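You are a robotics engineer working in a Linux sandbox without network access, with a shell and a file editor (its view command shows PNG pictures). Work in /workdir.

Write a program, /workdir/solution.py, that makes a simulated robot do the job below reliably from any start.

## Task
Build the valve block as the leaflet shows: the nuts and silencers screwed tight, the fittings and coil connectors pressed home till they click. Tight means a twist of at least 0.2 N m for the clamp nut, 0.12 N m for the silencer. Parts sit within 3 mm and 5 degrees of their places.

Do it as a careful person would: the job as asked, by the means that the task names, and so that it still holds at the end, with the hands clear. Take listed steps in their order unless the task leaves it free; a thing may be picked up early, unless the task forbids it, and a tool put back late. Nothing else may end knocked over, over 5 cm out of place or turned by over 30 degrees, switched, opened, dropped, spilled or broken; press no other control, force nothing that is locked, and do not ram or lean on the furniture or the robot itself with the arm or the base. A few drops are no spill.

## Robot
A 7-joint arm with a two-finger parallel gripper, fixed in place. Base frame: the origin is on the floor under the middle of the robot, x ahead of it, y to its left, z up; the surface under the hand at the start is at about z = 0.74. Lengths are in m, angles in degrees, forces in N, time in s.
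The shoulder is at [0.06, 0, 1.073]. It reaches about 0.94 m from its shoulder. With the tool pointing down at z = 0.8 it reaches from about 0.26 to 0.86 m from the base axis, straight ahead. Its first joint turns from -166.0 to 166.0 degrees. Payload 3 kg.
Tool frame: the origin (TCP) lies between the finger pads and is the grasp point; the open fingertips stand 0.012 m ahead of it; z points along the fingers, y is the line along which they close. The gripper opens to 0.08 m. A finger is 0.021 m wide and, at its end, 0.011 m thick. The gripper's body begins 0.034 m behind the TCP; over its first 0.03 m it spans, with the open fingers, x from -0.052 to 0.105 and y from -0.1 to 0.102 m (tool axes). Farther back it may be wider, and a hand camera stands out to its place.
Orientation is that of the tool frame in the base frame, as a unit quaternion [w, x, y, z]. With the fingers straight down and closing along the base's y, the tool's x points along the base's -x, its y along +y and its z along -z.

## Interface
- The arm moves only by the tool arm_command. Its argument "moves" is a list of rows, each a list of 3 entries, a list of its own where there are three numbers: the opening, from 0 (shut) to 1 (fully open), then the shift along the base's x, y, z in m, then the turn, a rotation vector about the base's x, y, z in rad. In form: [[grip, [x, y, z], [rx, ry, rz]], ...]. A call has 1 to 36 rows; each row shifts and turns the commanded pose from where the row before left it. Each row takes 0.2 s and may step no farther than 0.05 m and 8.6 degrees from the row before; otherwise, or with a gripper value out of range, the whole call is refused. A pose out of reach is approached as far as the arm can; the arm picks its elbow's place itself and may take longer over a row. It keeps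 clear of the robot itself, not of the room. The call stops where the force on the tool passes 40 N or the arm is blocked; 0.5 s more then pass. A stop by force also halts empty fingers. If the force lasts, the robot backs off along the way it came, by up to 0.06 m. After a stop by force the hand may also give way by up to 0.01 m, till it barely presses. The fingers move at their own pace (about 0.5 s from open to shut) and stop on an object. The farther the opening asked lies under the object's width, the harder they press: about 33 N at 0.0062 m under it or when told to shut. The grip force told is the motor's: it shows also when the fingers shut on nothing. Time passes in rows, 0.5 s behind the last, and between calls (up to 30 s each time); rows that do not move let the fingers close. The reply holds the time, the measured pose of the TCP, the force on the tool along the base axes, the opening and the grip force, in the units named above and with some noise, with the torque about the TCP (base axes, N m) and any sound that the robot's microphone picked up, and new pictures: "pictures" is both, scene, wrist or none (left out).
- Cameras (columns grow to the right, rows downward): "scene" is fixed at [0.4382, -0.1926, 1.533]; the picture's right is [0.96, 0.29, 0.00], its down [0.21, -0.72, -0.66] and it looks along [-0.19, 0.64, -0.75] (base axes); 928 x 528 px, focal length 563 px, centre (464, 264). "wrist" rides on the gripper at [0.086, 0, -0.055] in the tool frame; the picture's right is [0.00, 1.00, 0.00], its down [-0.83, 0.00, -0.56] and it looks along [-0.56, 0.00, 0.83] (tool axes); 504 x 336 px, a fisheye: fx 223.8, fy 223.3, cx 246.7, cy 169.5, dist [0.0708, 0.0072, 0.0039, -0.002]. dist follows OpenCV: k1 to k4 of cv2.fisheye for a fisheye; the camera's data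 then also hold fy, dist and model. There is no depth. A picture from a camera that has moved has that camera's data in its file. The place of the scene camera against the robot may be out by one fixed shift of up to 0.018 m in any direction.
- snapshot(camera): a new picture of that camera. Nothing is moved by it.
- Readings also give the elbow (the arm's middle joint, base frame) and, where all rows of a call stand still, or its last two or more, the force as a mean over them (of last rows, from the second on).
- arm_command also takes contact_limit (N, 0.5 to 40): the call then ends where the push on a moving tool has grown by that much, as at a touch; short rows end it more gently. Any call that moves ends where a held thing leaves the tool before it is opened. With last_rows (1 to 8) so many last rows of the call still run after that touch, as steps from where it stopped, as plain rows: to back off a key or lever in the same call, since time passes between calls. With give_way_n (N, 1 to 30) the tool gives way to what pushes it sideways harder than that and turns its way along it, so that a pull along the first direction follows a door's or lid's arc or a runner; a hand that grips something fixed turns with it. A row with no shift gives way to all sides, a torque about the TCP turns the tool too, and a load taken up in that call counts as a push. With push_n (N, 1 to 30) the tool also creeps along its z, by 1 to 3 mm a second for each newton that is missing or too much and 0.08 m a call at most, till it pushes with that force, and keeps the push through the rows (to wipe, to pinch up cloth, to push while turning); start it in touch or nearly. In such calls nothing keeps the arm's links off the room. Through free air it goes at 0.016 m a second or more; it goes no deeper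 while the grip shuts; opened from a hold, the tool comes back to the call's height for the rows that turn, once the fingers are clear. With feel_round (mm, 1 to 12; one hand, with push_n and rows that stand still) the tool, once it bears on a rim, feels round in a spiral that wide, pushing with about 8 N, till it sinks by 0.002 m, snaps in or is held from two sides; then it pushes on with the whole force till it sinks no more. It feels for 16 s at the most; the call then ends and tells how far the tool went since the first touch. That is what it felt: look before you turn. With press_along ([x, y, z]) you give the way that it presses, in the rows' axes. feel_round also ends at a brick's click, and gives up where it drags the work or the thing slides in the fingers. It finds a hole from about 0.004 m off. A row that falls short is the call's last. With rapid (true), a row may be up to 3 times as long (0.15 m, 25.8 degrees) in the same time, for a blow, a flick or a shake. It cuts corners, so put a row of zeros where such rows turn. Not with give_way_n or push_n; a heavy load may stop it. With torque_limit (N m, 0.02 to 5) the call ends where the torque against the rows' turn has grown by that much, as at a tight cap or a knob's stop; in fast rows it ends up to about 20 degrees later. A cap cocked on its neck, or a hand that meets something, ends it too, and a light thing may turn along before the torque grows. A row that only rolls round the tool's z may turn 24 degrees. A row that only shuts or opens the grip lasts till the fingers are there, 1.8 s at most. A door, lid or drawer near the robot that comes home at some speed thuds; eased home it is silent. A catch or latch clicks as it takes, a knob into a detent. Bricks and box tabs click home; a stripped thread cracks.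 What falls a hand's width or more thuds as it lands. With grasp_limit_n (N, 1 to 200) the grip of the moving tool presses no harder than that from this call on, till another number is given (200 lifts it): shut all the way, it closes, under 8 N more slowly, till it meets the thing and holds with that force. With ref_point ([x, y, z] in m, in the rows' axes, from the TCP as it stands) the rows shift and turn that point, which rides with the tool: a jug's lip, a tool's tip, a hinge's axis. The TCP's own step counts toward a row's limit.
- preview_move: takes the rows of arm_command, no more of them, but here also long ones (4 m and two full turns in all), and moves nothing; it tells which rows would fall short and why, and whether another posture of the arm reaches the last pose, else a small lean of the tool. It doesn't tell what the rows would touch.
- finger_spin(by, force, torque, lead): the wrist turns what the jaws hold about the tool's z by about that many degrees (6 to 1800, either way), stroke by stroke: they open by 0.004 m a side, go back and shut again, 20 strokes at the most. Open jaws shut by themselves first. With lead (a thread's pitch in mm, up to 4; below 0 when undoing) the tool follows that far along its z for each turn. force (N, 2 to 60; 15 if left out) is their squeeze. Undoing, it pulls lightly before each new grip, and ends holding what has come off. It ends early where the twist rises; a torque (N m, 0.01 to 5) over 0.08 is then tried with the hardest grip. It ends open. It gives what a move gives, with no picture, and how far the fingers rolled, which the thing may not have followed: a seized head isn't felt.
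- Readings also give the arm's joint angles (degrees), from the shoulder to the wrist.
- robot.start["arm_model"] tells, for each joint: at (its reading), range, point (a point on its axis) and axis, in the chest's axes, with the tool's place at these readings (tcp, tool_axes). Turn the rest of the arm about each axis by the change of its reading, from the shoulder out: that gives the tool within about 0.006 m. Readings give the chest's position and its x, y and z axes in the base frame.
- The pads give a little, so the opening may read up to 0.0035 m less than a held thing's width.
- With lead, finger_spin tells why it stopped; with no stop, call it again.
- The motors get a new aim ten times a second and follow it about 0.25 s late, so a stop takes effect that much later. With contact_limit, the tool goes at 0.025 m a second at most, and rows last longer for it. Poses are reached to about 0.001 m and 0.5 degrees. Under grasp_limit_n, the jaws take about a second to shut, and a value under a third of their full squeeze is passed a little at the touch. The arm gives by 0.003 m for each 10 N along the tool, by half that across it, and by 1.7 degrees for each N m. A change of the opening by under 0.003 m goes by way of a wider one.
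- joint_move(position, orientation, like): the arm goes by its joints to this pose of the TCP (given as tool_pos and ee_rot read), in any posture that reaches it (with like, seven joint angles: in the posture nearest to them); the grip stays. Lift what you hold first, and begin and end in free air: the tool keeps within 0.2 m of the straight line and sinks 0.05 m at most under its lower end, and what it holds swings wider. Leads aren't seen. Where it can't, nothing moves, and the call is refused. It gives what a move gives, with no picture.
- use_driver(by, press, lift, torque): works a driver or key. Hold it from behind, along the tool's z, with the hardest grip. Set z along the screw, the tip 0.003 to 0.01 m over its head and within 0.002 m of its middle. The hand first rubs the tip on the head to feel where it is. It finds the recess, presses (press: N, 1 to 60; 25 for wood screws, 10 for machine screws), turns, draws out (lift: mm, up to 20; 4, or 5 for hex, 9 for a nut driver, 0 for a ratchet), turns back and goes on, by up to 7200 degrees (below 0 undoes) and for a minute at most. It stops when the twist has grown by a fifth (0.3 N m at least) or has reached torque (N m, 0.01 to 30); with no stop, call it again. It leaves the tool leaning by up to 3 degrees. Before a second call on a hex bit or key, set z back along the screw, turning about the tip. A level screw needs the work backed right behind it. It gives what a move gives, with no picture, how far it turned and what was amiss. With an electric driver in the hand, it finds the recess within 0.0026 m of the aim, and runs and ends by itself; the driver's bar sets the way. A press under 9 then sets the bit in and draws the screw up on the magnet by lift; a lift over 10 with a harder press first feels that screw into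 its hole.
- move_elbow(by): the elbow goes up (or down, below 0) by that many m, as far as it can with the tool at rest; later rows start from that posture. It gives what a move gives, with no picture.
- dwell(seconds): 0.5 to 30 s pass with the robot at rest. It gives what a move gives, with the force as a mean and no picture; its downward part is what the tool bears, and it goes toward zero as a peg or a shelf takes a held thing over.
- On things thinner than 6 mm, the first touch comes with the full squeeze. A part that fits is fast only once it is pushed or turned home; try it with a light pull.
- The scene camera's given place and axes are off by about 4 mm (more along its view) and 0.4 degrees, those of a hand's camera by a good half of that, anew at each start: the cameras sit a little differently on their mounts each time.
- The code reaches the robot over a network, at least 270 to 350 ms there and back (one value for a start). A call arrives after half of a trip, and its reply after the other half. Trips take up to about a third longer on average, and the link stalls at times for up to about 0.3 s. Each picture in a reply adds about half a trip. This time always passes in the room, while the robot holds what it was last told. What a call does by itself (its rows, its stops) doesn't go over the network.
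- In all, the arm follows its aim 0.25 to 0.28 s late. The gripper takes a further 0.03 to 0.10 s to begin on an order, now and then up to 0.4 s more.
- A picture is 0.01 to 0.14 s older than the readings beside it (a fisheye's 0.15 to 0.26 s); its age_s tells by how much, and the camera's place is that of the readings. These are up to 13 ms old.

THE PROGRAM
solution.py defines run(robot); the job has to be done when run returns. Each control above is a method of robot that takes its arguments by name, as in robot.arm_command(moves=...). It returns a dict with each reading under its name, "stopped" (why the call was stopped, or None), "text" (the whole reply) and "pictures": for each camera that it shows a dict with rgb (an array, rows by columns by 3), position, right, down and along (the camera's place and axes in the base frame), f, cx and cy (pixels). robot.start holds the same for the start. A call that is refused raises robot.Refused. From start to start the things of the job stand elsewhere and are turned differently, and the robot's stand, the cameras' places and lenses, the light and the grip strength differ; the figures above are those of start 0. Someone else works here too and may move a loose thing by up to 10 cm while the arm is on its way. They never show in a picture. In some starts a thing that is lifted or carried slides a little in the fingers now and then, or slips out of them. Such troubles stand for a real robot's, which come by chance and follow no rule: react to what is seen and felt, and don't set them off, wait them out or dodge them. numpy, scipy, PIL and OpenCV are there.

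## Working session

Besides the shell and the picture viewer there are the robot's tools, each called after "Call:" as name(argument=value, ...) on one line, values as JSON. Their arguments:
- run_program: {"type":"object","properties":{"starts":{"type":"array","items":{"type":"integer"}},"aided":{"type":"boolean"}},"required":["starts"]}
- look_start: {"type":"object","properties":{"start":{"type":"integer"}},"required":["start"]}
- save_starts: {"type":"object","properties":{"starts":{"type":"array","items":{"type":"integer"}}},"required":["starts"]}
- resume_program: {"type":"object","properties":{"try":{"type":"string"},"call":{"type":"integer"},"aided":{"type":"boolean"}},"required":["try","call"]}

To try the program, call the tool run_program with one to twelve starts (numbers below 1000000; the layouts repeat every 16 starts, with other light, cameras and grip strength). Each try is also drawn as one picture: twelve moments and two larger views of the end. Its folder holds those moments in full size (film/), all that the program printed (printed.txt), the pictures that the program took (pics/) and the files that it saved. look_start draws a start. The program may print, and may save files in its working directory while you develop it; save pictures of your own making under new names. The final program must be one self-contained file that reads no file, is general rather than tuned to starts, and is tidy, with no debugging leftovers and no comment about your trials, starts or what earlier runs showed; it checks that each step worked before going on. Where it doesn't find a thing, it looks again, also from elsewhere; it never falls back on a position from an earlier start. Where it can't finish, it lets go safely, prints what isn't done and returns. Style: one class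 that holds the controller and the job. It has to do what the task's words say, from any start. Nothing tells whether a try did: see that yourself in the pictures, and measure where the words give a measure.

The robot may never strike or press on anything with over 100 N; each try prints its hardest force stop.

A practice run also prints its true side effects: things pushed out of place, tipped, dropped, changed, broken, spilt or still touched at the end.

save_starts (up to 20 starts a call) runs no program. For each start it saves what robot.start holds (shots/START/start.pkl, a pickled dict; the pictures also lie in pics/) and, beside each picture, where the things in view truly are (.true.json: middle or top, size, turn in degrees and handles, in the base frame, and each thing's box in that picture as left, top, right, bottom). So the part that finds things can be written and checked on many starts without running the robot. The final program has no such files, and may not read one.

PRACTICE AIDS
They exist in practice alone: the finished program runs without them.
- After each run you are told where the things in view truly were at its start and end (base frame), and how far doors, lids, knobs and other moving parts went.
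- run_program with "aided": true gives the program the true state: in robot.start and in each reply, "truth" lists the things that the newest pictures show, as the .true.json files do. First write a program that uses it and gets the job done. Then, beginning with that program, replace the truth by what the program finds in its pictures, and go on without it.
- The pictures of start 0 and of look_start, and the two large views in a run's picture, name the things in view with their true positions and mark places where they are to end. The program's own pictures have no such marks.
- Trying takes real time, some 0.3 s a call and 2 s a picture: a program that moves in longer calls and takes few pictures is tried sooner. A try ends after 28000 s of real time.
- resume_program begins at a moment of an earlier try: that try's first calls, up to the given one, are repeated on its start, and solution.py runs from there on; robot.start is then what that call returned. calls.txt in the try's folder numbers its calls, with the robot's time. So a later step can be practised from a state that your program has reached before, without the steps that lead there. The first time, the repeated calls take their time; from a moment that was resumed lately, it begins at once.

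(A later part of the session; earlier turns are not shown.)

```bash
cd /workdir; cat dev/short.sh; cat dev/ed.py; cat dev/view.py; grep -n ">screw\|>move\|MISHAP" runs/018_start2/log.txt | head -60
```

```text
sed -E 's/ lean ([0-9]+)[v^] yaw/ l\1 y/g; s/stopped in row/row/; s/: the torque grew.*/ TQ/; s/: the force on the tool.*/ TOUCH/; s/ +mean force: / mF/; s/\[0.0 0.0 0.0\] //; s/0.13999999999999999/.14/; s/arm_c //' | cut -c1-${1:-170}
import re
def sub(f, old, new, n=1):
    p=f'/workdir/src/{f}.py'; s=open(p).read()
    assert s.count(old)>=1, (f, old[:60]); assert n!=1 or s.count(old)==1, ('many', old[:60])
    open(p,'w').write(s.replace(old,new))
def defn(f, name, new):
    """replace a whole def (function or method)"""
    p=f'/workdir/src/{f}.py'; s=open(p).read()
    m=re.search(rf'^( *)def {name}\(.*?(?=^\1(?:def |@|# |class )|^(?:def |@|# |class )|\Z)', s, re.S|re.M); assert m, name
    tail=re.search(r'\n*\Z', m[0])[0]
    open(p,'w').write(s[:m.start()]+(new.strip('\n')+tail if new else '')+s[m.end():])
import sys,pickle,json; sys.path.insert(0,'/workdir/dev')
from final import *
import final, os
_p='/tmp/shapes.pkl'
if os.path.exists(_p) and os.path.getmtime(_p)>os.path.getmtime('/workdir/src/b_models.py'): SH=pickle.load(open(_p,'rb'))
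else: SH=make_shapes(); pickle.dump(SH,open(_p,'wb'))
final.make_shapes=lambda:SH
def looks(run):
    out={}
    with open(f'/workdir/runs/{run}/looks.pkl','rb') as f:
        while True:
            try: s=pickle.load(f); out[s['count']]=s
            except EOFError: return out
def picture(run,k):
    d=f'/workdir/runs/{run}/pics/'; f=sorted((x for x in os.listdir(d) if x.endswith('wrist.json')),key=lambda x:int(x.split('_')[0]))[k+1]
    p=json.load(open(d+f)); p['rgb']=cv2.imread(d+f[:-4]+'png')[...,::-1]; return p
class Replay(ValveBlockJob):
    def __init__(s,run):
        s.run,s.looks=run,looks(run)
        super().__init__(Record(start=pickle.load(open(f'/workdir/runs/{run}/start.pkl','rb')),snapshot=lambda camera:{'pictures':{'wrist':picture(run,list(s.looks).index(s.n))}}))
    tool=property(lambda s:s.st['tool'] if hasattr(s,'st') else tool_pose(s.now))
    def at(s,n):
        s.n=n; st=s.st=s.looks[n]; s.mount,s.aim,s.step,s.grasp=st['mount'],st['aim'],st['step'],st['grasp']; s.table=Record(**st['table'])
        s.now=dict(s.now,width=st['width'],**{'joint angles':st['q']}); s.opening=s.width=1000*st['width']
        for k,d in zip(s.seats,st['done']): k.done,k.part=d,None
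        for t,(name,P,k) in zip(s.things,st['things']):
            t.pose=P; t.seat=None if k is None else s.seats[k]
            if t.seat: t.seat.part=t
        s.held=None if st['held'] is None else s.things[st['held']]
        return s.look()
    def draw(s,view,things=None,scale=2):
        im=cv2.resize(np.uint8(view.image[...,::-1].clip(0,255)),None,fx=scale,fy=scale,interpolation=cv2.INTER_CUBIC); s.expect([view])
        for t in things or s.things:
            if t.pose is None: continue
            L=inv(view.pose)@t.pose; P=apply(L,t.shape.edges.points); px=project(view,P)
            ok=edges_in_sight(t.shape.solids,t.shape.edges,inv(L)[:3,3])&(length(P)<view.depth.ravel()[pixel_index(view,px)]+2)
            for p in px[ok]: cv2.circle(im,(int((p.real+.5)*scale),int((p.imag+.5)*scale)),0,(255,0,255),-1)
        cv2.putText(im,f'{s.run} #{s.n}',(60,20),0,.6,(0,255,255),2); return im
def sheet(ims,cols,name='/workdir/pics/s.png'):
    ims=list(ims)
    while len(ims)%cols: ims.append(ims[0]*0)
    cv2.imwrite(name,np.vstack([np.hstack(ims[k:k+cols]) for k in range(0,len(ims),cols)]))
if __name__=='__main__':
    j=Replay(sys.argv[1]); ns=[int(a) for a in sys.argv[2:]]; sc=2 if len(ns)<2 else 1.5
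    sheet([j.draw(j.at(max(k for k in j.looks if k<=n)),scale=sc) for n in ns],min(2,len(ns)))
80:>move plan silencer cost 0.9 seats True w24/40 at [155.2 212.6 26.0] lean 0v yaw -231.3
131:>screw seat silencer 121
242:>move plan silencer cost 1.1 seats True w24/40 at [174.5 148.4 26.0] lean 0v yaw -206.8
295:>screw seat silencer -121
406:>move plan fitting cost 1.2 seats True w14/30 at [274.1 157.5 26.5] lean 0v yaw -250.5
464:>move plan fitting cost 1.3 seats True w14/30 at [214.0 152.0 26.5] lean 0v yaw -247.0
511:   MISHAP stopped in row 5: it sank and bears again, or is held from two sides; the commanded pose is now the measured one
595:>move plan fitting cost 1.3 seats True w14/30 at [-16.4 222.9 26.5] lean 0v yaw -230.0
657:>move plan red valve cost 0.2 seats True w21/37 at [-144.6 197.6 40.6] lean 0v yaw -204.9
717:>move plan blue valve cost 0.4 seats True w21/37 at [-178.3 81.8 40.6] lean 0v yaw 83.7
776:>move plan green valve cost 6.7 seats True w21/37 at [-313.6 219.6 43.0] lean 10v yaw -174.5
832:>move plan blanking block cost 17.2 seats False w22/38 at [-194.9 -2.4 23.1] lean 0v yaw -210.0
872:>move plan blanking block cost 1.5 seats True w56/72 at [-250.0 -1.8 22.1] lean 0v yaw -269.9
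929:>move plan clamp bar cost 36.7 seats False w16/32 at [48.0 141.6 30.5] lean 40v yaw 10.1
976:>move plan clamp bar cost 4.4 seats True w16/32 at [211.8 148.8 16.6] lean 0v yaw -180.0
1041:>move plan nut cost 1.8 seats True w27/43 at [331.8 58.3 15.1] lean 0v yaw -202.3
1093:>screw seat nut -96
3452:>move plan nut cost 7.2 seats True w27/43 at [123.9 -102.5 17.5] lean 10v yaw -235.4
3504:>screw seat nut 96
6411:>move plan connector cost 1.7 seats True w22/38 at [-253.0 100.2 19.1] lean 0v yaw -185.5
6469:>move plan connector cost 1.7 seats True w22/38 at [31.4 199.9 19.1] lean 0v yaw -244.2
6525:>move plan connector cost 1.9 seats True w22/38 at [-74.7 225.3 19.1] lean 0v yaw 56.5
```

```bash
cd /workdir; sed -n 80,242p runs/018_start2/log.txt | sh dev/short.sh 150
```

```text
>move plan silencer cost 0.9 seats True w24/40 at [155.2 212.6 26.0] l0 y -231.3
 >inspect silencer [155.2 212.6 0.0] l0 y -171.3  40.400
  #27 68s joint   -> [155.1 212.6 119.9] l0 y -231.1 F[0.2 -0.1 0.5] Tz-0.03 w80.2 g0  
  #28 70s 2x [0.0 0.0 -20.0] r0 g40  -> [155.0 212.1 100.4] l0 y -231.1 F[0.6 0.4 0.8] Tz-0.01 w40.2 g0  
  #29 look
    identify q0.75 seen1.15 [154.8 212.3 0.0] l0 y -233.7
 <inspect  silencer [154.8 212.3 0.0] l0 y -233.7 cpu 0.4
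 >plan silencer [154.8 212.3 0.0] l0 y -233.7
 <plan plan silencer cost 0.9 seats True w24/40 at [154.8 212.3 26.0] l0 y -233.7 cpu 0.4
 >pick plan silencer cost 0.9 seats True w24/40 at [154.8 212.3 26.0] l0 y -233.7
  #30 72s joint   -> [154.8 212.2 100.6] l0 y -233.7 F[-0.5 -0.2 -0.1] Tz-0.01 w40.2 g0  
  #31 74s 3x [0.0 0.0 -44.0] r0 g40  -> [154.9 212.9 55.2] l0 y -233.6 F[0.6 0.0 1.2] Tz-0.02 w40.2 g0  
  #32 look
  >refit silencer [154.8 212.3 0.0] l0 y -53.7 
     settle q0.73 seen1.41 moved [0.1 0.0 -0.0] [-0.0 -0.0 -8.7]
  <refit True silencer [154.8 212.4 0.0] l0 y -53.7 cpu 0.0
  #33 75s 2x [0.1 0.0 -6.0] r0 g40  -> [154.5 212.4 49.6] l0 y -233.6 F[-0.4 0.1 -0.8] Tz0.01 w40.2 g0  
  #34 77s 5x [0.0 0.0 -24.0] r0 g40 conta=4.0 -> [154.5 212.6 25.8] l0 y -233.6 F[-0.5 0.6 -0.3] Tz-0.03 w40.2 g0  
  #35 78s 1x r0 g0  -> [154.5 212.6 25.8] l0 y -233.6 F[-0.6 0.3 0.3] Tz-0.01 w23.5 g42 mF[-0.08, 0.03, -0.12]
  #36 80s 3x [0.0 0.0 12.0] r0 g0  -> [154.7 212.9 37.4] l0 y -233.6 F[0.2 -0.7 -0.4] Tz0.01 w23.5 g42  
   grasp [0.3 -0.0 25.8] [-0.000 -0.000 -1.000]
 >insert
  #37 82s 4x [0.0 0.0 82.8] r0 g0  -> [155.4 211.9 121.3] l0 y -233.6 F[-0.5 -0.3 -0.8] Tz0.00 w23.5 g42  
  #38 84s joint   -> [120.9 -29.1 121.1] l0 y -239.9 F[0.6 0.0 -0.1] Tz0.01 w23.5 g42  
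  #39 look
  >refit manifold [0.0 -0.0 -0.0] l0 y 0.0 
     settle q0.82 seen1.06 moved [0.2 0.1 -0.0] [0.0 0.0 0.0]
  <refit True manifold [0.0 -0.0 0.0] l0 y 0.0 cpu 0.1
  >refit_held 
     settle q0.54 seen1.36 moved [0.1 0.8 -0.2] [1.6 -0.3 -0.0]
     settle q0.55 seen1.36 moved [0.3 -0.5 0.5] [-0.3 -1.0 0.5]
    grasp [-0.4 0.1 26.0] [0.028 -0.003 -1.000]
  #40 87s 7x [0.3 0.1 -49.8] r2 g0  -> [121.0 -28.4 70.7] l2 y -239.8 F[0.4 0.9 -0.8] Tz0.00 w23.5 g42  
  #41 look
  >refit manifold [0.0 -0.0 0.0] l0 y 0.0 
     settle q0.82 seen0.83 moved [-0.2 0.0 0.0] [0.0 -0.0 -0.0]
  <refit True manifold [0.0 -0.0 0.0] l0 y 0.0 cpu 0.1
  >refit_held 
     settle q0.59 seen1.36 moved [0.2 0.2 -0.3] [-0.1 -0.2 -0.0]
     settle q0.54 seen1.33 moved [0.2 1.5 0.1] [5.5 -1.1 -1.1]
    grasp [-0.7 -0.1 26.3] [0.027 0.000 -1.000]
  >press_home 
   #42 89s 4x [-0.4 -0.2 -10.7] r0 g0 conta=4 -> [120.9 -29.9 61.3] l2 y -240.0 F[0.1 0.4 -0.5] Tz0.00 w23.5 g42  
   #43 91s 7x [0.0 0.0 -13.0] r0 g0 conta=4 -> [121.7 -29.3 52.8] l1 y -240.0 F[3.0 0.2 0.4] Tz-0.02 w23.5 g42 STOP row 6 TOUCH
   #44 93s 5x r0 g0 push_=4 -> [121.7 -29.3 52.8] l2 y -240.0 F[1.5 -0.1 3.6] Tz0.01 w23.5 g42 mF[2.42, -0.51, 3.76]
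  <press_home True cpu 0.0
  >let_go
   #45 94s 1x [0.0 0.0 1.1] r0 g0  -> [121.7 -29.3 52.8] l2 y -239.9 F[4.3 -0.1 1.0] Tz-0.05 w23.5 g42  
   #46 95s 1x r0 g31  -> [120.9 -30.4 51.7] l1 y -239.9 F[0.1 0.6 0.7] Tz0.03 w31.2 g0 mF[0.94, 0.13, 0.0]
   #47 97s 5x [0.0 0.0 25.0] r0 g31  -> [120.8 -30.4 76.5] l1 y -239.9 F[0.0 -0.2 0.8] Tz-0.03 w31.2 g0  
<move  plan silencer cost 0.9 seats True w24/40 at [155.4 212.4 26.0] l0 y -231.3 cpu 2.0
>screw seat silencer 121
 #48 98s 2x [0.0 0.0 37.3] r0 g31  -> [121.3 -30.0 113.1] l1 y -240.0 F[0.2 0.4 -0.6] Tz-0.03 w31.2 g0  
 #49 101s joint   -> [121.4 -29.1 115.0] l0 y -174.0 F[0.1 1.2 0.3] Tz0.01 w31.2 g0  
 #50 102s 3x [0.0 0.0 -32.0] r0 g36  -> [120.8 -29.7 83.4] l0 y -174.2 F[-0.3 -0.8 0.2] Tz0.00 w36.6 g0  
 #51 look
 >refit manifold [0.0 -0.0 0.0] l0 y 0.0 
    settle q0.71 seen0.62 moved [-0.2 -0.1 -0.0] [0.0 -0.0 -0.3]
 <refit True manifold [-0.0 0.0 0.0] l0 y 0.0 cpu 0.1
 >check_seated seat silencer 121 
    settle q0.70 seen1.41 moved [0.4 -0.3 -0.6] [-0.0 -0.0 0.6]
 #52 106s 7x [-0.7 -0.4 -30.0] r0 g36 conta=4.0 -> [122.0 -28.4 52.3] l0 y -173.9 F[0.4 -0.6 -0.2] Tz-0.03 w36.6 g0  
 #53 107s 1x r0 g0  -> [122.0 -29.0 52.2] l0 y -173.9 F[-0.2 -0.3 0.8] Tz0.00 w23.1 g42 mF[-0.24, -0.82, 0.34]
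 #54 110s 8x r124 g0 push_=3 torqu=0.092 -> [122.5 -28.9 51.9] l1 y 63.0 F[0.7 -0.6 0.8] Tz0.01 w23.1 g42 STOP row 8 TQ
 >twist
  #55 111s dwell  secon=0.5 -> [122.5 -28.9 51.9] l1 y 63.1 F[0.9 -0.5 0.7] Tz-0.02 w23.1 g42 mF[0.33, -0.27, 0.01]
  #56 112s dwell  secon=0.5 -> [122.5 -28.9 51.9] l1 y 63.1 F[-0.2 -0.4 -0.1] Tz-0.05 w23.1 g42 mF[0.15, -0.45, 0.09]
  #57 113s dwell  secon=0.5 -> [122.5 -28.9 51.9] l1 y 63.1 F[-0.2 -0.1 -0.3] Tz0.00 w23.1 g42 mF[0.43, -0.38, 0.01]
  #58 115s dwell  secon=0.5 -> [122.5 -28.9 51.9] l1 y 63.1 F[0.2 0.3 0.2] Tz0.02 w23.1 g42 mF[-0.06, -0.36, 0.12]
  #59 116s dwell  secon=0.5 -> [122.5 -28.9 51.9] l1 y 63.1 F[0.1 -0.7 -0.1] Tz-0.02 w23.1 g41 mF[0.27, -0.55, 0.05]
 <twist -0.014 cpu 0.0
 #60 117s 1x r0 g31  -> [122.5 -28.9 51.9] l1 y 63.1 F[-0.3 0.0 -0.2] Tz0.00 w31.2 g0 mF[-0.06, 0.13, -0.25]
 #61 119s 6x [-1.2 0.5 1.1] r123 g31  -> [121.4 -29.0 53.5] l1 y -173.2 F[0.1 0.5 -0.4] Tz-0.01 w31.2 g0  
 #62 120s 1x r0 g0  -> [121.1 -29.3 53.4] l1 y -173.6 F[-1.0 -1.2 -0.2] Tz-0.04 w22.9 g42 mF[-0.62, -0.68, -0.01]
 #63 123s 8x r124 g0 push_=3 torqu=0.092 -> [123.1 -28.2 52.8] l1 y 62.1 F[4.6 -3.5 3.6] Tz0.00 w22.9 g42  
 #64 125s 1x r0 g31  -> [123.1 -28.2 52.8] l1 y 61.8 F[0.0 -0.3 -0.4] Tz0.01 w31.4 g0 mF[0.28, -0.1, 0.25]
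 #65 127s 6x [0.0 0.0 1.1] r124 g31  -> [120.2 -29.4 53.0] l1 y -173.2 F[-0.9 -0.6 -0.6] Tz0.00 w31.4 g0  
 #66 128s 1x r0 g0  -> [120.2 -29.4 53.1] l1 y -173.5 F[-1.2 -1.0 0.4] Tz-0.03 w23.4 g42 mF[-0.81, -0.87, 0.57]
 #67 131s 8x r124 g0 push_=3 torqu=0.092 -> [123.4 -27.2 52.6] l1 y 62.3 F[-0.3 -0.7 0.0] Tz-0.02 w23.4 g42 STOP row 8 TQ
 >twist
  #68 132s dwell  secon=0.5 -> [123.4 -27.2 52.6] l1 y 62.4 F[1.1 -0.2 0.7] Tz0.00 w23.4 g42 mF[-0.05, -0.5, 0.21]
  #69 133s dwell  secon=0.5 -> [123.4 -27.2 52.6] l1 y 62.4 F[0.4 -0.8 0.5] Tz-0.04 w23.4 g42 mF[0.04, -0.47, 0.09]
  #70 134s dwell  secon=0.5 -> [123.4 -27.2 52.6] l1 y 62.4 F[1.0 -0.8 -0.3] Tz-0.01 w23.4 g42 mF[0.34, -0.6, -0.12]
  #71 136s dwell  secon=0.5 -> [123.4 -27.2 52.6] l1 y 62.4 F[-0.2 -0.6 -0.5] Tz-0.02 w23.4 g42 mF[0.09, -0.46, 0.06]
  #72 137s dwell  secon=0.5 -> [123.4 -27.2 52.6] l1 y 62.4 F[0.3 0.3 -0.2] Tz0.03 w23.4 g42 mF[-0.12, -0.55, -0.33]
 <twist -0.008 cpu 0.0
 #73 138s 1x r0 g31  -> [123.4 -27.2 52.6] l1 y 62.4 F[-1.0 0.2 0.3] Tz0.01 w30.9 g0 mF[0.11, -0.26, -0.09]
 #74 140s 6x [-3.0 0.0 0.4] r124 g31  -> [120.8 -29.7 53.3] l1 y -173.5 F[-0.2 -0.7 0.1] Tz-0.02 w30.9 g0  
 #75 141s 1x r0 g0  -> [120.9 -29.2 53.2] l1 y -173.6 F[0.7 0.0 -0.3] Tz0.05 w23.5 g42 mF[0.34, -0.01, -0.12]
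 #76 144s 8x r124 g0 push_=3 torqu=0.092 -> [122.7 -28.2 52.7] l1 y 61.8 F[5.5 -2.6 0.9] Tz0.02 w23.1 g42  
 #77 145s 1x r0 g31  -> [122.8 -28.2 52.7] l1 y 61.6 F[-0.5 0.6 0.0] Tz0.02 w31.1 g0 mF[0.08, -0.07, -0.06]
 #78 147s 6x [0.0 0.0 1.2] r124 g31  -> [121.1 -29.3 52.4] l1 y -173.3 F[0.0 -0.6 -0.1] Tz-0.01 w31.1 g0  
 #79 149s 1x r0 g0  -> [121.1 -29.1 52.3] l1 y -173.6 F[-0.3 0.3 0.1] Tz0.03 w22.9 g42 mF[0.02, 0.39, 0.07]
 #80 151s 8x r124 g0 push_=3 torqu=0.092 -> [122.9 -28.4 51.8] l1 y 63.1 F[1.6 -1.0 -0.2] Tz0.01 w23.1 g42 STOP row 8 TQ
 >twist
  #81 153s dwell  secon=0.5 -> [122.9 -28.4 51.8] l1 y 63.3 F[0.2 -1.1 -0.3] Tz-0.02 w23.1 g43 mF[0.82, -0.57, 0.16]
  #82 154s dwell  secon=0.5 -> [122.9 -28.4 51.8] l1 y 63.2 F[0.4 -0.9 0.4] Tz0.00 w23.1 g42 mF[0.33, -0.84, -0.08]
  #83 155s dwell  secon=0.5 -> [122.9 -28.4 51.8] l1 y 63.2 F[0.4 -0.1 -0.2] Tz-0.02 w23.1 g42 mF[0.54, -0.69, 0.15]
  #84 156s dwell  secon=0.5 -> [122.9 -28.4 51.8] l1 y 63.2 F[0.3 -1.8 0.1] Tz-0.03 w23.1 g42 mF[0.0, -0.36, 0.06]
  #85 158s dwell  secon=0.5 -> [122.8 -28.3 51.8] l1 y 63.3 F[1.3 -0.8 -0.5] Tz-0.04 w23.1 g42 mF[0.39, -0.35, 0.08]
 <twist -0.022 cpu 0.0
 #86 159s 1x r0 g31  -> [122.9 -28.4 51.8] l1 y 63.3 F[-1.0 0.5 0.0] Tz-0.03 w31.1 g0 mF[0.14, -0.19, -0.31]
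 #87 161s 6x [-1.8 0.4 1.2] r123 g31  -> [121.1 -29.1 53.1] l2 y -173.4 F[-0.8 0.1 0.2] Tz-0.03 w31.1 g0  
 #88 162s 1x r0 g0  -> [121.3 -29.2 53.0] l2 y -174.0 F[0.3 0.1 -0.7] Tz0.01 w23.2 g42 mF[0.22, 0.48, 0.11]
 #89 165s 8x r124 g0 push_=3 torqu=0.092 -> [122.7 -28.5 52.6] l2 y 61.4 F[4.4 0.2 4.5] Tz-0.04 w23.2 g42  
 #90 166s 1x r0 g31  -> [122.7 -28.5 52.6] l2 y 61.2 F[-0.8 -0.2 -0.7] Tz0.00 w31.2 g0 mF[0.07, 0.17, 0.08]
 #91 168s 6x [0.0 0.0 1.3] r125 g31  -> [121.5 -29.7 52.9] l2 y -172.8 F[-0.1 -0.8 0.6] Tz0.04 w31.2 g0  
 #92 170s 1x r0 g0  -> [121.4 -29.4 53.0] l2 y -173.2 F[0.7 1.4 0.7] Tz0.03 w23.3 g42 mF[0.1, 0.57, 0.47]
 #93 172s 8x r124 g0 push_=3 torqu=0.092 -> [122.6 -28.5 52.4] l2 y 62.5 F[6.5 -3.1 3.4] Tz0.03 w22.8 g42  
 #94 174s 1x r0 g31  -> [122.7 -28.5 52.4] l1 y 62.5 F[0.1 -0.5 0.1] Tz-0.02 w31.9 g0 mF[0.22, -0.1, -0.11]
 #95 176s 6x [0.0 0.0 1.5] r124 g31  -> [120.0 -29.7 52.0] l2 y -172.9 F[0.5 -0.8 -0.7] Tz0.01 w31.9 g0  
 #96 177s 1x r0 g0  -> [120.1 -29.5 52.0] l2 y -173.4 F[-0.3 1.6 0.3] Tz0.00 w22.7 g42 mF[0.52, 0.63, -0.22]
 #97 180s 8x r124 g0 push_=3 torqu=0.092 -> [123.0 -27.6 51.5] l2 y 63.8 F[-0.1 0.1 -0.3] Tz0.00 w23.2 g42 STOP row 8 TQ
 >twist
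  #98 181s dwell  secon=0.5 -> [123.0 -27.6 51.5] l2 y 63.9 F[-0.6 0.7 0.1] Tz0.02 w23.2 g43 mF[0.1, 0.08, 0.34]
  #99 183s dwell  secon=0.5 -> [122.9 -27.7 51.5] l2 y 63.9 F[0.3 0.9 -1.0] Tz0.00 w23.2 g42 mF[0.03, 0.27, 0.22]
  #100 184s dwell  secon=0.5 -> [122.9 -27.7 51.5] l2 y 63.9 F[0.4 0.6 -0.3] Tz0.01 w23.2 g42 mF[-0.11, 0.32, -0.05]
  #101 185s dwell  secon=0.5 -> [122.9 -27.7 51.5] l2 y 63.9 F[-0.7 0.3 0.2] Tz-0.01 w23.2 g42 mF[0.31, 0.34, 0.08]
  #102 187s dwell  secon=0.5 -> [122.9 -27.7 51.5] l2 y 63.9 F[0.4 1.3 0.2] Tz0.03 w23.2 g42 mF[-0.12, 0.61, 0.33]
 <twist 0.010 cpu 0.0
 #103 188s 1x r0 g31  -> [122.9 -27.7 51.5] l2 y 63.9 F[0.3 -0.6 0.3] Tz-0.01 w31.3 g0 mF[0.18, 0.25, -0.25]
 #104 190s 6x [-2.4 -0.1 1.5] r122 g31  -> [121.1 -28.7 53.1] l2 y -173.1 F[-0.2 0.2 -0.5] Tz-0.02 w31.3 g0  
 #105 191s 1x r0 g0  -> [121.5 -29.4 52.8] l2 y -173.8 F[-1.2 -2.1 0.2] Tz-0.01 w23.2 g42 mF[-0.43, -0.68, 0.31]
 #106 193s 8x r124 g0 push_=3 torqu=0.092 -> [122.0 -28.7 52.6] l2 y -244.9 F[0.3 1.4 0.7] Tz0.01 w23.0 g42 STOP row 6 TQ
 >twist
  #107 194s dwell  secon=0.5 -> [122.0 -28.7 52.6] l2 y -244.9 F[0.6 0.0 1.0] Tz0.07 w23.0 g42 mF[0.78, -0.23, 0.61]
  #108 196s dwell  secon=0.5 -> [122.0 -28.7 52.6] l2 y -244.9 F[-0.5 0.4 1.0] Tz0.07 w23.0 g42 mF[0.47, -0.46, 0.98]
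  #109 197s dwell  secon=0.5 -> [122.0 -28.7 52.6] l2 y -244.9 F[-0.5 0.2 0.9] Tz0.06 w23.0 g42 mF[0.49, -0.13, 0.97]
  #110 198s dwell  secon=0.5 -> [122.0 -28.7 52.6] l2 y -244.9 F[0.0 0.1 0.8] Tz0.07 w23.0 g42 mF[0.36, -0.45, 0.7]
  #111 199s dwell  secon=0.5 -> [122.0 -28.7 52.6] l2 y -244.9 F[0.5 0.4 0.7] Tz0.09 w23.0 g42 mF[0.38, -0.18, 0.82]
 <twist 0.072 cpu 0.0
 #112 201s 4x r10 g0  -> [122.2 -28.7 52.6] l2 y -255.0 F[-0.1 -0.8 0.8] Tz0.18 w23.0 g42  
 >twist
  #113 202s dwell  secon=0.5 -> [122.2 -28.7 52.6] l2 y -255.0 F[0.6 -0.9 0.4] Tz0.17 w23.0 g42 mF[0.06, -0.38, -0.17]
  #114 204s dwell  secon=0.5 -> [122.2 -28.7 52.6] l2 y -255.0 F[-0.4 -0.4 0.8] Tz0.15 w23.0 g42 mF[0.44, -0.25, 0.32]
  #115 205s dwell  secon=0.5 -> [122.2 -28.7 52.6] l2 y -255.0 F[0.3 -0.7 0.0] Tz0.15 w23.0 g42 mF[0.6, -0.16, 0.12]
  #116 206s dwell  secon=0.5 -> [122.2 -28.7 52.6] l2 y -255.0 F[-0.7 -0.6 0.1] Tz0.10 w23.0 g43 mF[0.67, -0.46, -0.05]
  #117 207s dwell  secon=0.5 -> [122.2 -28.7 52.6] l2 y -255.0 F[0.8 -0.1 0.0] Tz0.18 w23.0 g42 mF[0.83, -0.62, 0.1]
 <twist 0.150 cpu 0.0
 #118 209s 2x r4 g0  -> [122.3 -28.6 52.6] l2 y -259.1 F[0.7 0.5 0.5] Tz0.21 w23.0 g42  
 >twist
  #119 210s dwell  secon=0.5 -> [122.3 -28.6 52.6] l2 y -259.1 F[1.0 -0.1 0.3] Tz0.23 w23.0 g42 mF[0.06, -0.23, -0.03]
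  #120 211s dwell  secon=0.5 -> [122.3 -28.6 52.6] l2 y -259.1 F[0.4 0.5 -0.5] Tz0.14 w23.0 g42 mF[0.35, -0.16, 0.0]
  #121 212s dwell  secon=0.5 -> [122.3 -28.6 52.6] l2 y -259.1 F[-0.7 -0.6 0.3] Tz0.14 w23.0 g42 mF[0.47, -0.3, 0.24]
  #122 214s dwell  secon=0.5 -> [122.3 -28.6 52.6] l2 y -259.1 F[1.1 -0.5 0.4] Tz0.11 w23.0 g42 mF[0.25, 0.01, 0.4]
  #123 215s dwell  secon=0.5 -> [122.3 -28.6 52.6] l2 y -259.1 F[0.3 -0.2 0.5] Tz0.13 w23.0 g42 mF[0.17, -0.19, 0.34]
 <twist 0.150 cpu 0.0
 #124 216s 2x r4 g0  -> [122.2 -28.4 52.6] l2 y -262.6 F[2.3 -1.6 0.8] Tz0.32 w23.0 g42  
 >twist
  #125 218s dwell  secon=0.5 -> [122.2 -28.4 52.6] l2 y -262.6 F[2.4 -0.4 0.6] Tz0.25 w23.0 g42 mF[2.32, -0.55, 0.97]
  #126 219s dwell  secon=0.5 -> [122.2 -28.4 52.6] l2 y -262.8 F[1.9 -0.5 0.6] Tz0.24 w23.0 g42 mF[2.55, -0.73, 0.93]
  #127 220s dwell  secon=0.5 -> [122.2 -28.4 52.6] l2 y -262.8 F[1.2 -0.4 0.0] Tz0.27 w23.0 g42 mF[2.17, -0.49, 0.77]
  #128 222s dwell  secon=0.5 -> [122.2 -28.4 52.6] l2 y -262.9 F[1.4 -0.7 0.7] Tz0.27 w23.0 g42 mF[0.57, -0.54, 0.09]
  #129 223s dwell  secon=0.5 -> [122.2 -28.4 52.6] l2 y -262.9 F[0.7 -0.4 0.2] Tz0.34 w23.0 g42 mF[0.44, -0.19, 0.29]
 <twist 0.274 cpu 0.0
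 >let_go
  #130 224s 1x r0 g31  -> [122.2 -28.4 52.6] l2 y -263.4 F[0.3 0.8 -0.7] Tz0.02 w31.0 g0 mF[0.1, 0.06, 0.09]
  #131 226s 5x [0.0 0.0 25.0] r0 g31  -> [121.7 -29.6 77.4] l2 y -263.4 F[0.7 -1.0 0.5] Tz-0.01 w31.0 g0  
>choose
 >plan silencer [174.5 148.4 0.0] l0 y -266.8
 <plan plan silencer cost 1.1 seats True w24/40 at [174.5 148.4 26.0] l0 y -206.8 cpu 0.3
<choose plan silencer cost 1.1 seats True w24/40 at [174.5 148.4 26.0] l0 y -206.8 cpu 0.3
>move plan silencer cost 1.1 seats True w24/40 at [174.5 148.4 26.0] l0 y -206.8
```

```bash
cd /workdir; sed -n 1075,1330p runs/018_start2/log.txt | grep -v "dwell\|>twist" | sh dev/short.sh 140
```

```text
  #499 look
  >refit manifold [-0.0 0.0 -0.0] l0 y 0.0 
     settle q0.71 seen0.40 moved [-0.4 0.0 0.0] [0.0 -0.0 -0.0]
  <refit True manifold [-0.0 0.0 0.0] l0 y 0.0 cpu 0.1
  >refit_held 
     settle q0.65 seen1.72 moved [-0.4 0.2 -0.5] [-0.0 0.1 -0.5]
     settle q0.66 seen1.72 moved [-0.5 0.9 -1.0] [0.2 -0.1 0.2]
    grasp [-2.1 0.1 15.5] [-0.005 -0.002 -1.000]
  >press_home 
   #500 819s 4x [0.0 -0.2 -10.5] r0 g0 conta=4 -> [-94.4 9.0 99.8] l0 y -209.9 F[0.1 -0.3 0.8] Tz0.00 w27.0 g42  
   #501 821s 10x [0.0 0.0 -20.0] r0 g0 conta=4 -> [-94.9 8.8 88.2] l0 y -209.9 F[-0.6 -0.2 0.9] Tz0.00 w27.0 g42 STOP row 8 TOUCH
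   #502 823s 5x r0 g0 push_=4 -> [-94.9 8.8 88.2] l0 y -209.9 F[-1.2 -0.3 3.3] Tz0.00 w27.0 g42 mF[-0.81, -0.56, 3.57]
  <press_home True cpu 0.0
  >let_go
   #503 824s 1x [0.0 0.0 1.0] r0 g0  -> [-94.9 8.8 88.2] l0 y -209.9 F[0.2 -0.2 0.2] Tz-0.02 w27.0 g42  
   #504 825s 1x r0 g34  -> [-94.9 8.8 88.2] l0 y -209.9 F[-1.5 1.0 -0.4] Tz-0.01 w33.8 g0 mF[0.07, 0.24, -0.08]
   #505 827s 5x [0.0 0.0 25.0] r0 g34  -> [-94.8 8.5 113.5] l0 y -209.8 F[-0.3 -0.6 -0.2] Tz0.03 w33.8 g0  
<move  plan nut cost 1.8 seats True w27/43 at [331.8 58.6 15.1] l0 y -202.3 cpu 2.3
>screw seat nut -96
 #506 828s 1x [0.0 0.0 2.5] r0 g34  -> [-95.0 8.3 116.0] l0 y -209.8 F[0.3 1.0 -0.3] Tz-0.02 w33.8 g0  
 #507 832s joint   -> [-95.7 10.2 115.8] l0 y -90.6 F[0.5 -0.4 0.6] Tz0.01 w33.8 g0  
 #508 833s 1x r0 g39  -> [-95.7 10.2 115.9] l0 y -90.6 F[0.3 -0.4 0.0] Tz0.00 w38.9 g0 mF[-0.11, -0.2, 0.17]
 #509 look
 >refit manifold [-0.0 0.0 0.0] l0 y 0.0 
    settle q0.84 seen0.64 moved [0.1 -0.1 -0.0] [0.0 0.0 0.2]
 <refit True manifold [0.0 -0.0 0.0] l0 y 0.0 cpu 0.1
 >check_seated seat nut -96 
    settle q0.71 seen1.83 moved [0.1 -0.8 -0.5] [-0.0 0.0 0.4]
 #510 836s 7x [-0.1 -0.3 -30.0] r0 g39 conta=4.0 -> [-96.1 10.7 84.5] l0 y -90.9 F[-0.3 -0.2 0.4] Tz-0.03 w38.9 g0  
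 #511 837s 1x r0 g0  -> [-96.0 10.7 84.6] l0 y -90.9 F[0.2 0.0 0.0] Tz-0.01 w26.7 g42 mF[0.14, 0.12, -0.06]
 #512 841s 15x r240 g0 push_=3 torqu=.14 -> [-96.8 9.0 83.7] l0 y 29.0 F[-4.8 -0.8 2.5] Tz-0.06 w26.7 g42  
 #513 843s 1x r0 g34  -> [-96.8 9.0 83.7] l0 y 28.8 F[-0.4 -0.3 0.6] Tz-0.01 w34.0 g0 mF[-0.16, 0.18, -0.17]
 #514 846s 11x [0.0 0.0 2.7] r240 g34  -> [-95.9 10.9 85.9] l0 y -90.2 F[0.3 1.2 0.3] Tz-0.02 w34.0 g0  
 #515 847s 1x r0 g0  -> [-95.9 10.9 85.9] l0 y -90.7 F[-0.2 0.1 -0.7] Tz0.01 w26.8 g43 mF[0.24, -0.02, 0.12]
 #516 851s 15x r240 g0 push_=3 torqu=.14 -> [-96.7 9.1 85.3] l0 y 29.4 F[-4.4 -0.3 0.4] Tz-0.06 w26.8 g42  
 #517 852s 1x r0 g34  -> [-96.8 9.0 85.3] l0 y 29.4 F[0.1 -0.1 -0.8] Tz0.02 w33.9 g0 mF[-0.02, -0.11, -0.35]
 #518 855s 11x [0.0 0.0 1.1] r240 g34  -> [-96.1 9.7 85.9] l0 y -90.7 F[-0.3 -0.6 -0.6] Tz-0.03 w33.9 g0  
 #519 857s 1x r0 g0  -> [-95.8 9.9 85.7] l0 y -91.2 F[-0.1 0.1 0.2] Tz0.00 w26.6 g42 mF[-0.09, -0.03, 0.11]
 #520 860s 15x r240 g0 push_=3 torqu=.14 -> [-96.1 9.5 85.0] l0 y 28.8 F[-2.2 -1.1 2.4] Tz0.01 w26.6 g42  
 #521 862s 1x r0 g34  -> [-95.8 9.7 84.3] l0 y 28.8 F[-0.1 -0.5 -0.2] Tz-0.01 w33.5 g0 mF[-0.03, -0.3, 1.16]
 #522 865s 11x [0.0 0.0 1.4] r240 g34  -> [-96.2 9.6 85.3] l0 y -90.5 F[-0.2 0.4 -0.9] Tz-0.02 w33.5 g0  
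 #523 866s 1x r0 g0  -> [-96.1 9.5 85.5] l0 y -90.7 F[0.0 -0.4 0.2] Tz-0.01 w26.9 g42 mF[-0.09, 0.21, -0.41]
 #524 870s 15x r240 g0 push_=3 torqu=.14 -> [-95.8 9.8 84.9] l0 y 28.9 F[0.0 -1.3 3.1] Tz-0.03 w26.9 g42  
 #525 871s 1x r0 g34  -> [-95.8 9.5 83.7] l0 y 29.2 F[-0.5 1.4 -0.2] Tz0.03 w34.0 g0 mF[-0.12, 0.24, 0.68]
 #526 874s 11x [0.0 0.0 1.5] r240 g34  -> [-95.8 10.4 85.6] l0 y -90.0 F[-0.6 -0.6 0.7] Tz-0.02 w34.0 g0  
 #527 876s 1x r0 g0  -> [-95.9 10.2 85.6] l0 y -90.5 F[0.0 -0.6 0.8] Tz0.02 w27.0 g42 mF[0.12, 0.06, 0.09]
 #528 880s 15x r240 g0 push_=3 torqu=.14 -> [-96.3 9.3 84.7] l0 y 29.2 F[-2.4 -0.1 1.6] Tz0.06 w27.0 g42  
 #529 881s 1x r0 g34  -> [-95.8 9.9 84.7] l0 y 29.2 F[0.1 -0.1 -0.4] Tz0.00 w34.0 g0 mF[-0.74, -0.03, 0.32]
 #530 884s 11x [0.0 0.0 1.7] r240 g34  -> [-95.9 9.9 86.2] l0 y -90.2 F[0.4 -0.6 0.2] Tz-0.04 w34.0 g0  
 #531 885s 1x r0 g0  -> [-95.9 9.9 86.3] l0 y -90.5 F[0.8 -0.2 0.1] Tz-0.01 w26.4 g42 mF[0.22, -0.15, 0.08]
 #532 889s 15x r240 g0 push_=3 torqu=.14 -> [-96.0 9.7 85.7] l0 y 29.0 F[-0.3 -0.5 2.7] Tz0.02 w26.4 g42  
 #533 890s 1x r0 g34  -> [-95.9 9.6 85.6] l0 y 29.4 F[0.4 0.1 -0.4] Tz0.02 w33.5 g0 mF[-0.26, 0.1, 0.82]
 #534 893s 11x [0.0 0.0 0.7] r240 g34  -> [-95.8 9.0 86.3] l0 y -90.3 F[0.1 0.2 -0.2] Tz-0.01 w33.5 g0  
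 #535 894s 1x r0 g0  -> [-96.1 9.1 86.3] l0 y -90.5 F[-0.3 0.7 0.3] Tz-0.01 w26.5 g42 mF[-0.31, 0.37, 0.09]
 #536 898s 15x r240 g0 push_=3 torqu=.14 -> [-95.6 9.8 85.6] l0 y 28.8 F[-0.9 -1.0 2.6] Tz-0.01 w26.5 g42  
 #537 899s 1x r0 g34  -> [-95.5 9.6 84.6] l0 y 29.3 F[-0.2 0.2 0.0] Tz0.01 w33.4 g0 mF[-0.3, 0.04, 1.19]
 #538 902s 11x [0.0 0.0 0.8] r240 g34  -> [-95.1 9.5 85.8] l0 y -89.7 F[0.8 0.3 1.1] Tz-0.01 w33.4 g0  
 #539 903s 1x r0 g0  -> [-95.7 9.5 85.9] l0 y -90.1 F[-2.3 2.0 -0.6] Tz0.03 w27.0 g41 mF[-1.44, 1.74, 0.31]
 #540 907s 15x r240 g0 push_=3 torqu=.14 -> [-95.5 9.6 85.1] l0 y 29.6 F[-0.7 3.0 3.0] Tz0.04 w27.0 g42  
 #541 909s 1x r0 g34  -> [-95.5 9.6 85.1] l0 y 29.4 F[-0.4 0.2 0.5] Tz-0.01 w33.9 g0 mF[0.23, 0.24, 0.02]
 #542 912s 11x [0.0 0.0 1.3] r240 g34  -> [-95.0 9.7 85.4] l0 y -90.5 F[-0.2 -0.2 0.8] Tz0.02 w33.9 g0  
 #543 913s 1x r0 g0  -> [-95.5 9.6 85.5] l0 y -91.1 F[-1.1 1.7 -0.2] Tz0.01 w26.9 g41 mF[-0.64, 0.83, 0.12]
 #544 917s 15x r240 g0 push_=3 torqu=.14 -> [-95.6 9.6 84.6] l0 y 29.3 F[-0.7 1.0 0.0] Tz-0.09 w26.9 g42 STOP row 15 TQ
 <twist -0.072 cpu 0.0
 #550 925s 1x r0 g34  -> [-95.6 9.6 84.6] l0 y 29.5 F[0.4 0.4 -0.6] Tz0.01 w33.9 g0 mF[-0.18, -0.02, 0.12]
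 #551 928s 11x [0.0 0.5 0.9] r240 g34  -> [-95.1 9.2 86.4] l0 y -90.3 F[-0.9 0.0 -0.7] Tz0.01 w33.9 g0  
 #552 929s 1x r0 g0  -> [-95.6 9.2 86.3] l0 y -90.7 F[-0.3 0.3 1.7] Tz0.01 w26.3 g42 mF[-0.44, -0.08, 0.49]
 #553 930s 15x r240 g0 push_=3 torqu=.14 -> [-95.6 9.4 86.3] l0 y -92.9 F[-0.4 -0.2 -0.1] Tz-0.03 w26.2 g42 STOP row 2 TQ
 <twist -0.052 cpu 0.0
 #559 938s 15x r238 g0 push_=3 torqu=.14 -> [-95.6 9.5 86.3] l0 y -94.0 F[0.9 0.0 2.1] Tz-0.09 w26.6 g42 STOP row 2 TQ
 <twist -0.062 cpu 0.0
 #565 945s 15x r237 g0 push_=3 torqu=.14 -> [-95.5 9.6 86.1] l0 y -97.3 F[1.2 1.5 0.0] Tz0.02 w26.2 g42 STOP row 2 TQ
 <twist -0.018 cpu 0.0
 #571 953s 15x r234 g0 push_=3 torqu=.14 -> [-95.5 9.7 86.0] l0 y -101.9 F[-0.5 -0.1 0.6] Tz0.22 w26.1 g42 STOP row 2 TQ
 <twist 0.024 cpu 0.0
 #577 960s 15x r229 g0 push_=3 torqu=.14 -> [-95.4 9.8 86.0] l0 y -104.4 F[0.2 0.2 -0.2] Tz0.02 w26.1 g42 STOP row 2 TQ
 <twist -0.070 cpu 0.0
 #583 968s 15x r227 g0 push_=3 torqu=.14 -> [-95.4 9.9 86.0] l0 y -107.0 F[0.6 -0.1 -0.9] Tz-0.20 w26.1 g41 STOP row 2 TQ
 <twist -0.052 cpu 0.0
 #589 976s 15x r224 g0 push_=3 torqu=.14 -> [-95.4 9.9 86.0] l0 y -108.3 F[1.2 -0.4 0.0] Tz-0.17 w26.1 g42 STOP row 2 TQ
 <twist -0.022 cpu 0.0
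 #595 983s 14x r223 g0 push_=3 torqu=.14 -> [-95.3 9.9 86.0] l0 y -109.7 F[0.7 -1.2 1.0] Tz-0.18 w26.1 g42 STOP row 2 TQ
 <twist -0.030 cpu 0.0
 #601 990s 14x r221 g0 push_=3 torqu=.14 -> [-95.3 9.9 86.0] l0 y -110.3 F[0.9 0.3 -0.2] Tz-0.09 w26.1 g42 STOP row 2 TQ
 <twist -0.066 cpu 0.0
 #607 998s 14x r221 g0 push_=3 torqu=.14 -> [-95.2 10.0 86.0] l0 y -112.0 F[0.8 0.2 0.2] Tz-0.13 w26.1 g41 STOP row 2 TQ
 <twist -0.050 cpu 0.0
 #613 1006s 14x r219 g0 push_=3 torqu=.14 -> [-95.2 10.0 86.0] l0 y -113.8 F[1.4 -0.7 -0.5] Tz-0.23 w26.1 g42 STOP row 2 TQ
 <twist -0.044 cpu 0.0
 #619 1013s 14x r217 g0 push_=3 torqu=.14 -> [-95.2 10.0 86.2] l0 y -115.1 F[0.5 1.0 0.3] Tz-0.22 w26.1 g42 STOP row 2 TQ
 <twist -0.064 cpu 0.0
 #625 1020s 14x r216 g0 push_=3 torqu=.14 -> [-95.2 10.0 86.2] l0 y -115.4 F[0.3 1.1 0.5] Tz-0.10 w26.1 g42 STOP row 2 TQ
 <twist -0.090 cpu 0.0
 #631 1028s 14x r216 g0 push_=3 torqu=.14 -> [-95.2 10.0 86.2] l0 y -116.8 F[-1.8 0.4 -0.1] Tz-0.19 w26.1 g42 STOP row 2 TQ
 <twist -0.070 cpu 0.0
 #637 1036s 14x r214 g0 push_=3 torqu=.14 -> [-95.1 10.1 86.2] l0 y -117.5 F[-0.1 -1.1 -0.4] Tz-0.32 w26.1 g42 STOP row 2 TQ
 <twist -0.024 cpu 0.0
 #643 1043s 14x r214 g0 push_=3 torqu=.14 -> [-95.2 10.0 86.2] l0 y -119.2 F[-0.8 -0.1 1.0] Tz-0.35 w26.1 g42 STOP row 2 TQ
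 <twist -0.102 cpu 0.0
 #649 1050s 14x r212 g0 push_=3 torqu=.14 -> [-95.1 9.9 86.2] l0 y -120.7 F[-0.7 -0.4 0.0] Tz-0.40 w26.1 g42 STOP row 2 TQ
 <twist -0.052 cpu 0.0
 #655 1058s 14x r211 g0 push_=3 torqu=.14 -> [-95.1 9.9 86.1] l0 y -121.3 F[0.5 0.6 0.2] Tz-0.07 w26.1 g42 STOP row 2 TQ
 <twist -0.010 cpu 0.0
 #661 1066s 14x r210 g0 push_=3 torqu=.14 -> [-95.1 9.9 86.1] l0 y -122.9 F[-0.5 -2.2 0.8] Tz-0.38 w26.1 g42 STOP row 2 TQ
 <twist -0.034 cpu 0.0
 #667 1073s 14x r208 g0 push_=3 torqu=.14 -> [-95.1 9.9 86.1] l0 y -123.8 F[-1.1 -0.5 0.0] Tz-0.24 w26.1 g42 STOP row 2 TQ
 <twist -0.094 cpu 0.0
 #673 1080s 13x r207 g0 push_=3 torqu=.14 -> [-95.1 10.0 86.1] l0 y -124.8 F[-0.3 0.8 0.0] Tz-0.11 w26.1 g42 STOP row 2 TQ
 <twist -0.086 cpu 0.0
 #679 1088s 13x r206 g0 push_=3 torqu=.14 -> [-95.0 9.9 86.1] l0 y -126.3 F[-0.1 -1.4 0.3] Tz-0.21 w26.1 g42 STOP row 2 TQ
 <twist -0.054 cpu 0.0
 #685 1096s 13x r205 g0 push_=3 torqu=.14 -> [-94.9 10.0 86.1] l0 y -127.9 F[-0.2 0.0 0.5] Tz-0.23 w26.1 g43 STOP row 2 TQ
```

```bash
cd /workdir; grep -n "finger_spin" dev/*.py | head; grep -rl "finger_spin" runs/*/calls.txt | head -20; cat dev/e5.py | head -60
```

```text
runs/006_start1/calls.txt
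runs/008_start17/calls.txt
runs/009_start17/calls.txt
runs/010_start17/calls.txt
runs/014_start47/calls.txt
def run(robot):
    global _job
    s = _job = ValveBlockJob(robot)
    s.come_over_table(); s.get_bearings()
    def probe(tag, opening, x, y, top=96, low=45):
        goal = s.manifold.pose @ down(-96, 10, top, 90) @ shift(-x, -y, 0)
        s.opening = opening
        s.glide(goal, 60)
        hit = s.glide(shift(z=low - top) @ goal, 18, contact_limit=2)
        rel = apply(inv(s.tool), apply(s.manifold.pose, np.array([-96, 10, 80.2])))
        print(tag, 'hit' if hit else 'free', _f(rel), f'outer {abs(rel[1]) - 2.9 - opening / 2:.1f} side {abs(rel[0]) - 2.9:.1f}', _f(np.array(s.now['force']) @ s.tool[:3, :3]))
        s.glide(goal, 60)
    s.go(s.manifold.pose @ down(-96, 10, 100, 90), 0, 10)
    sign = np.sign((inv(s.tool) @ s.manifold.pose)[1, 0])
    for d in 7, 11, 13, 15, 17, 19, 21, 24, 27, 30: probe('out', 10, 0, sign * (5 + d + 2.9))
    for e, y in (9, 6), (11.5, 6), (14, 6), (11.5, 18), (14, 18), (17, 18), (35, 12): probe('side', 10, -(e + 2.9), sign * (5 + y))
    for g in 0.5, 2, 3.5: probe('in', 25, 0, sign * (12.5 - 2.9 - g), low=65)
```

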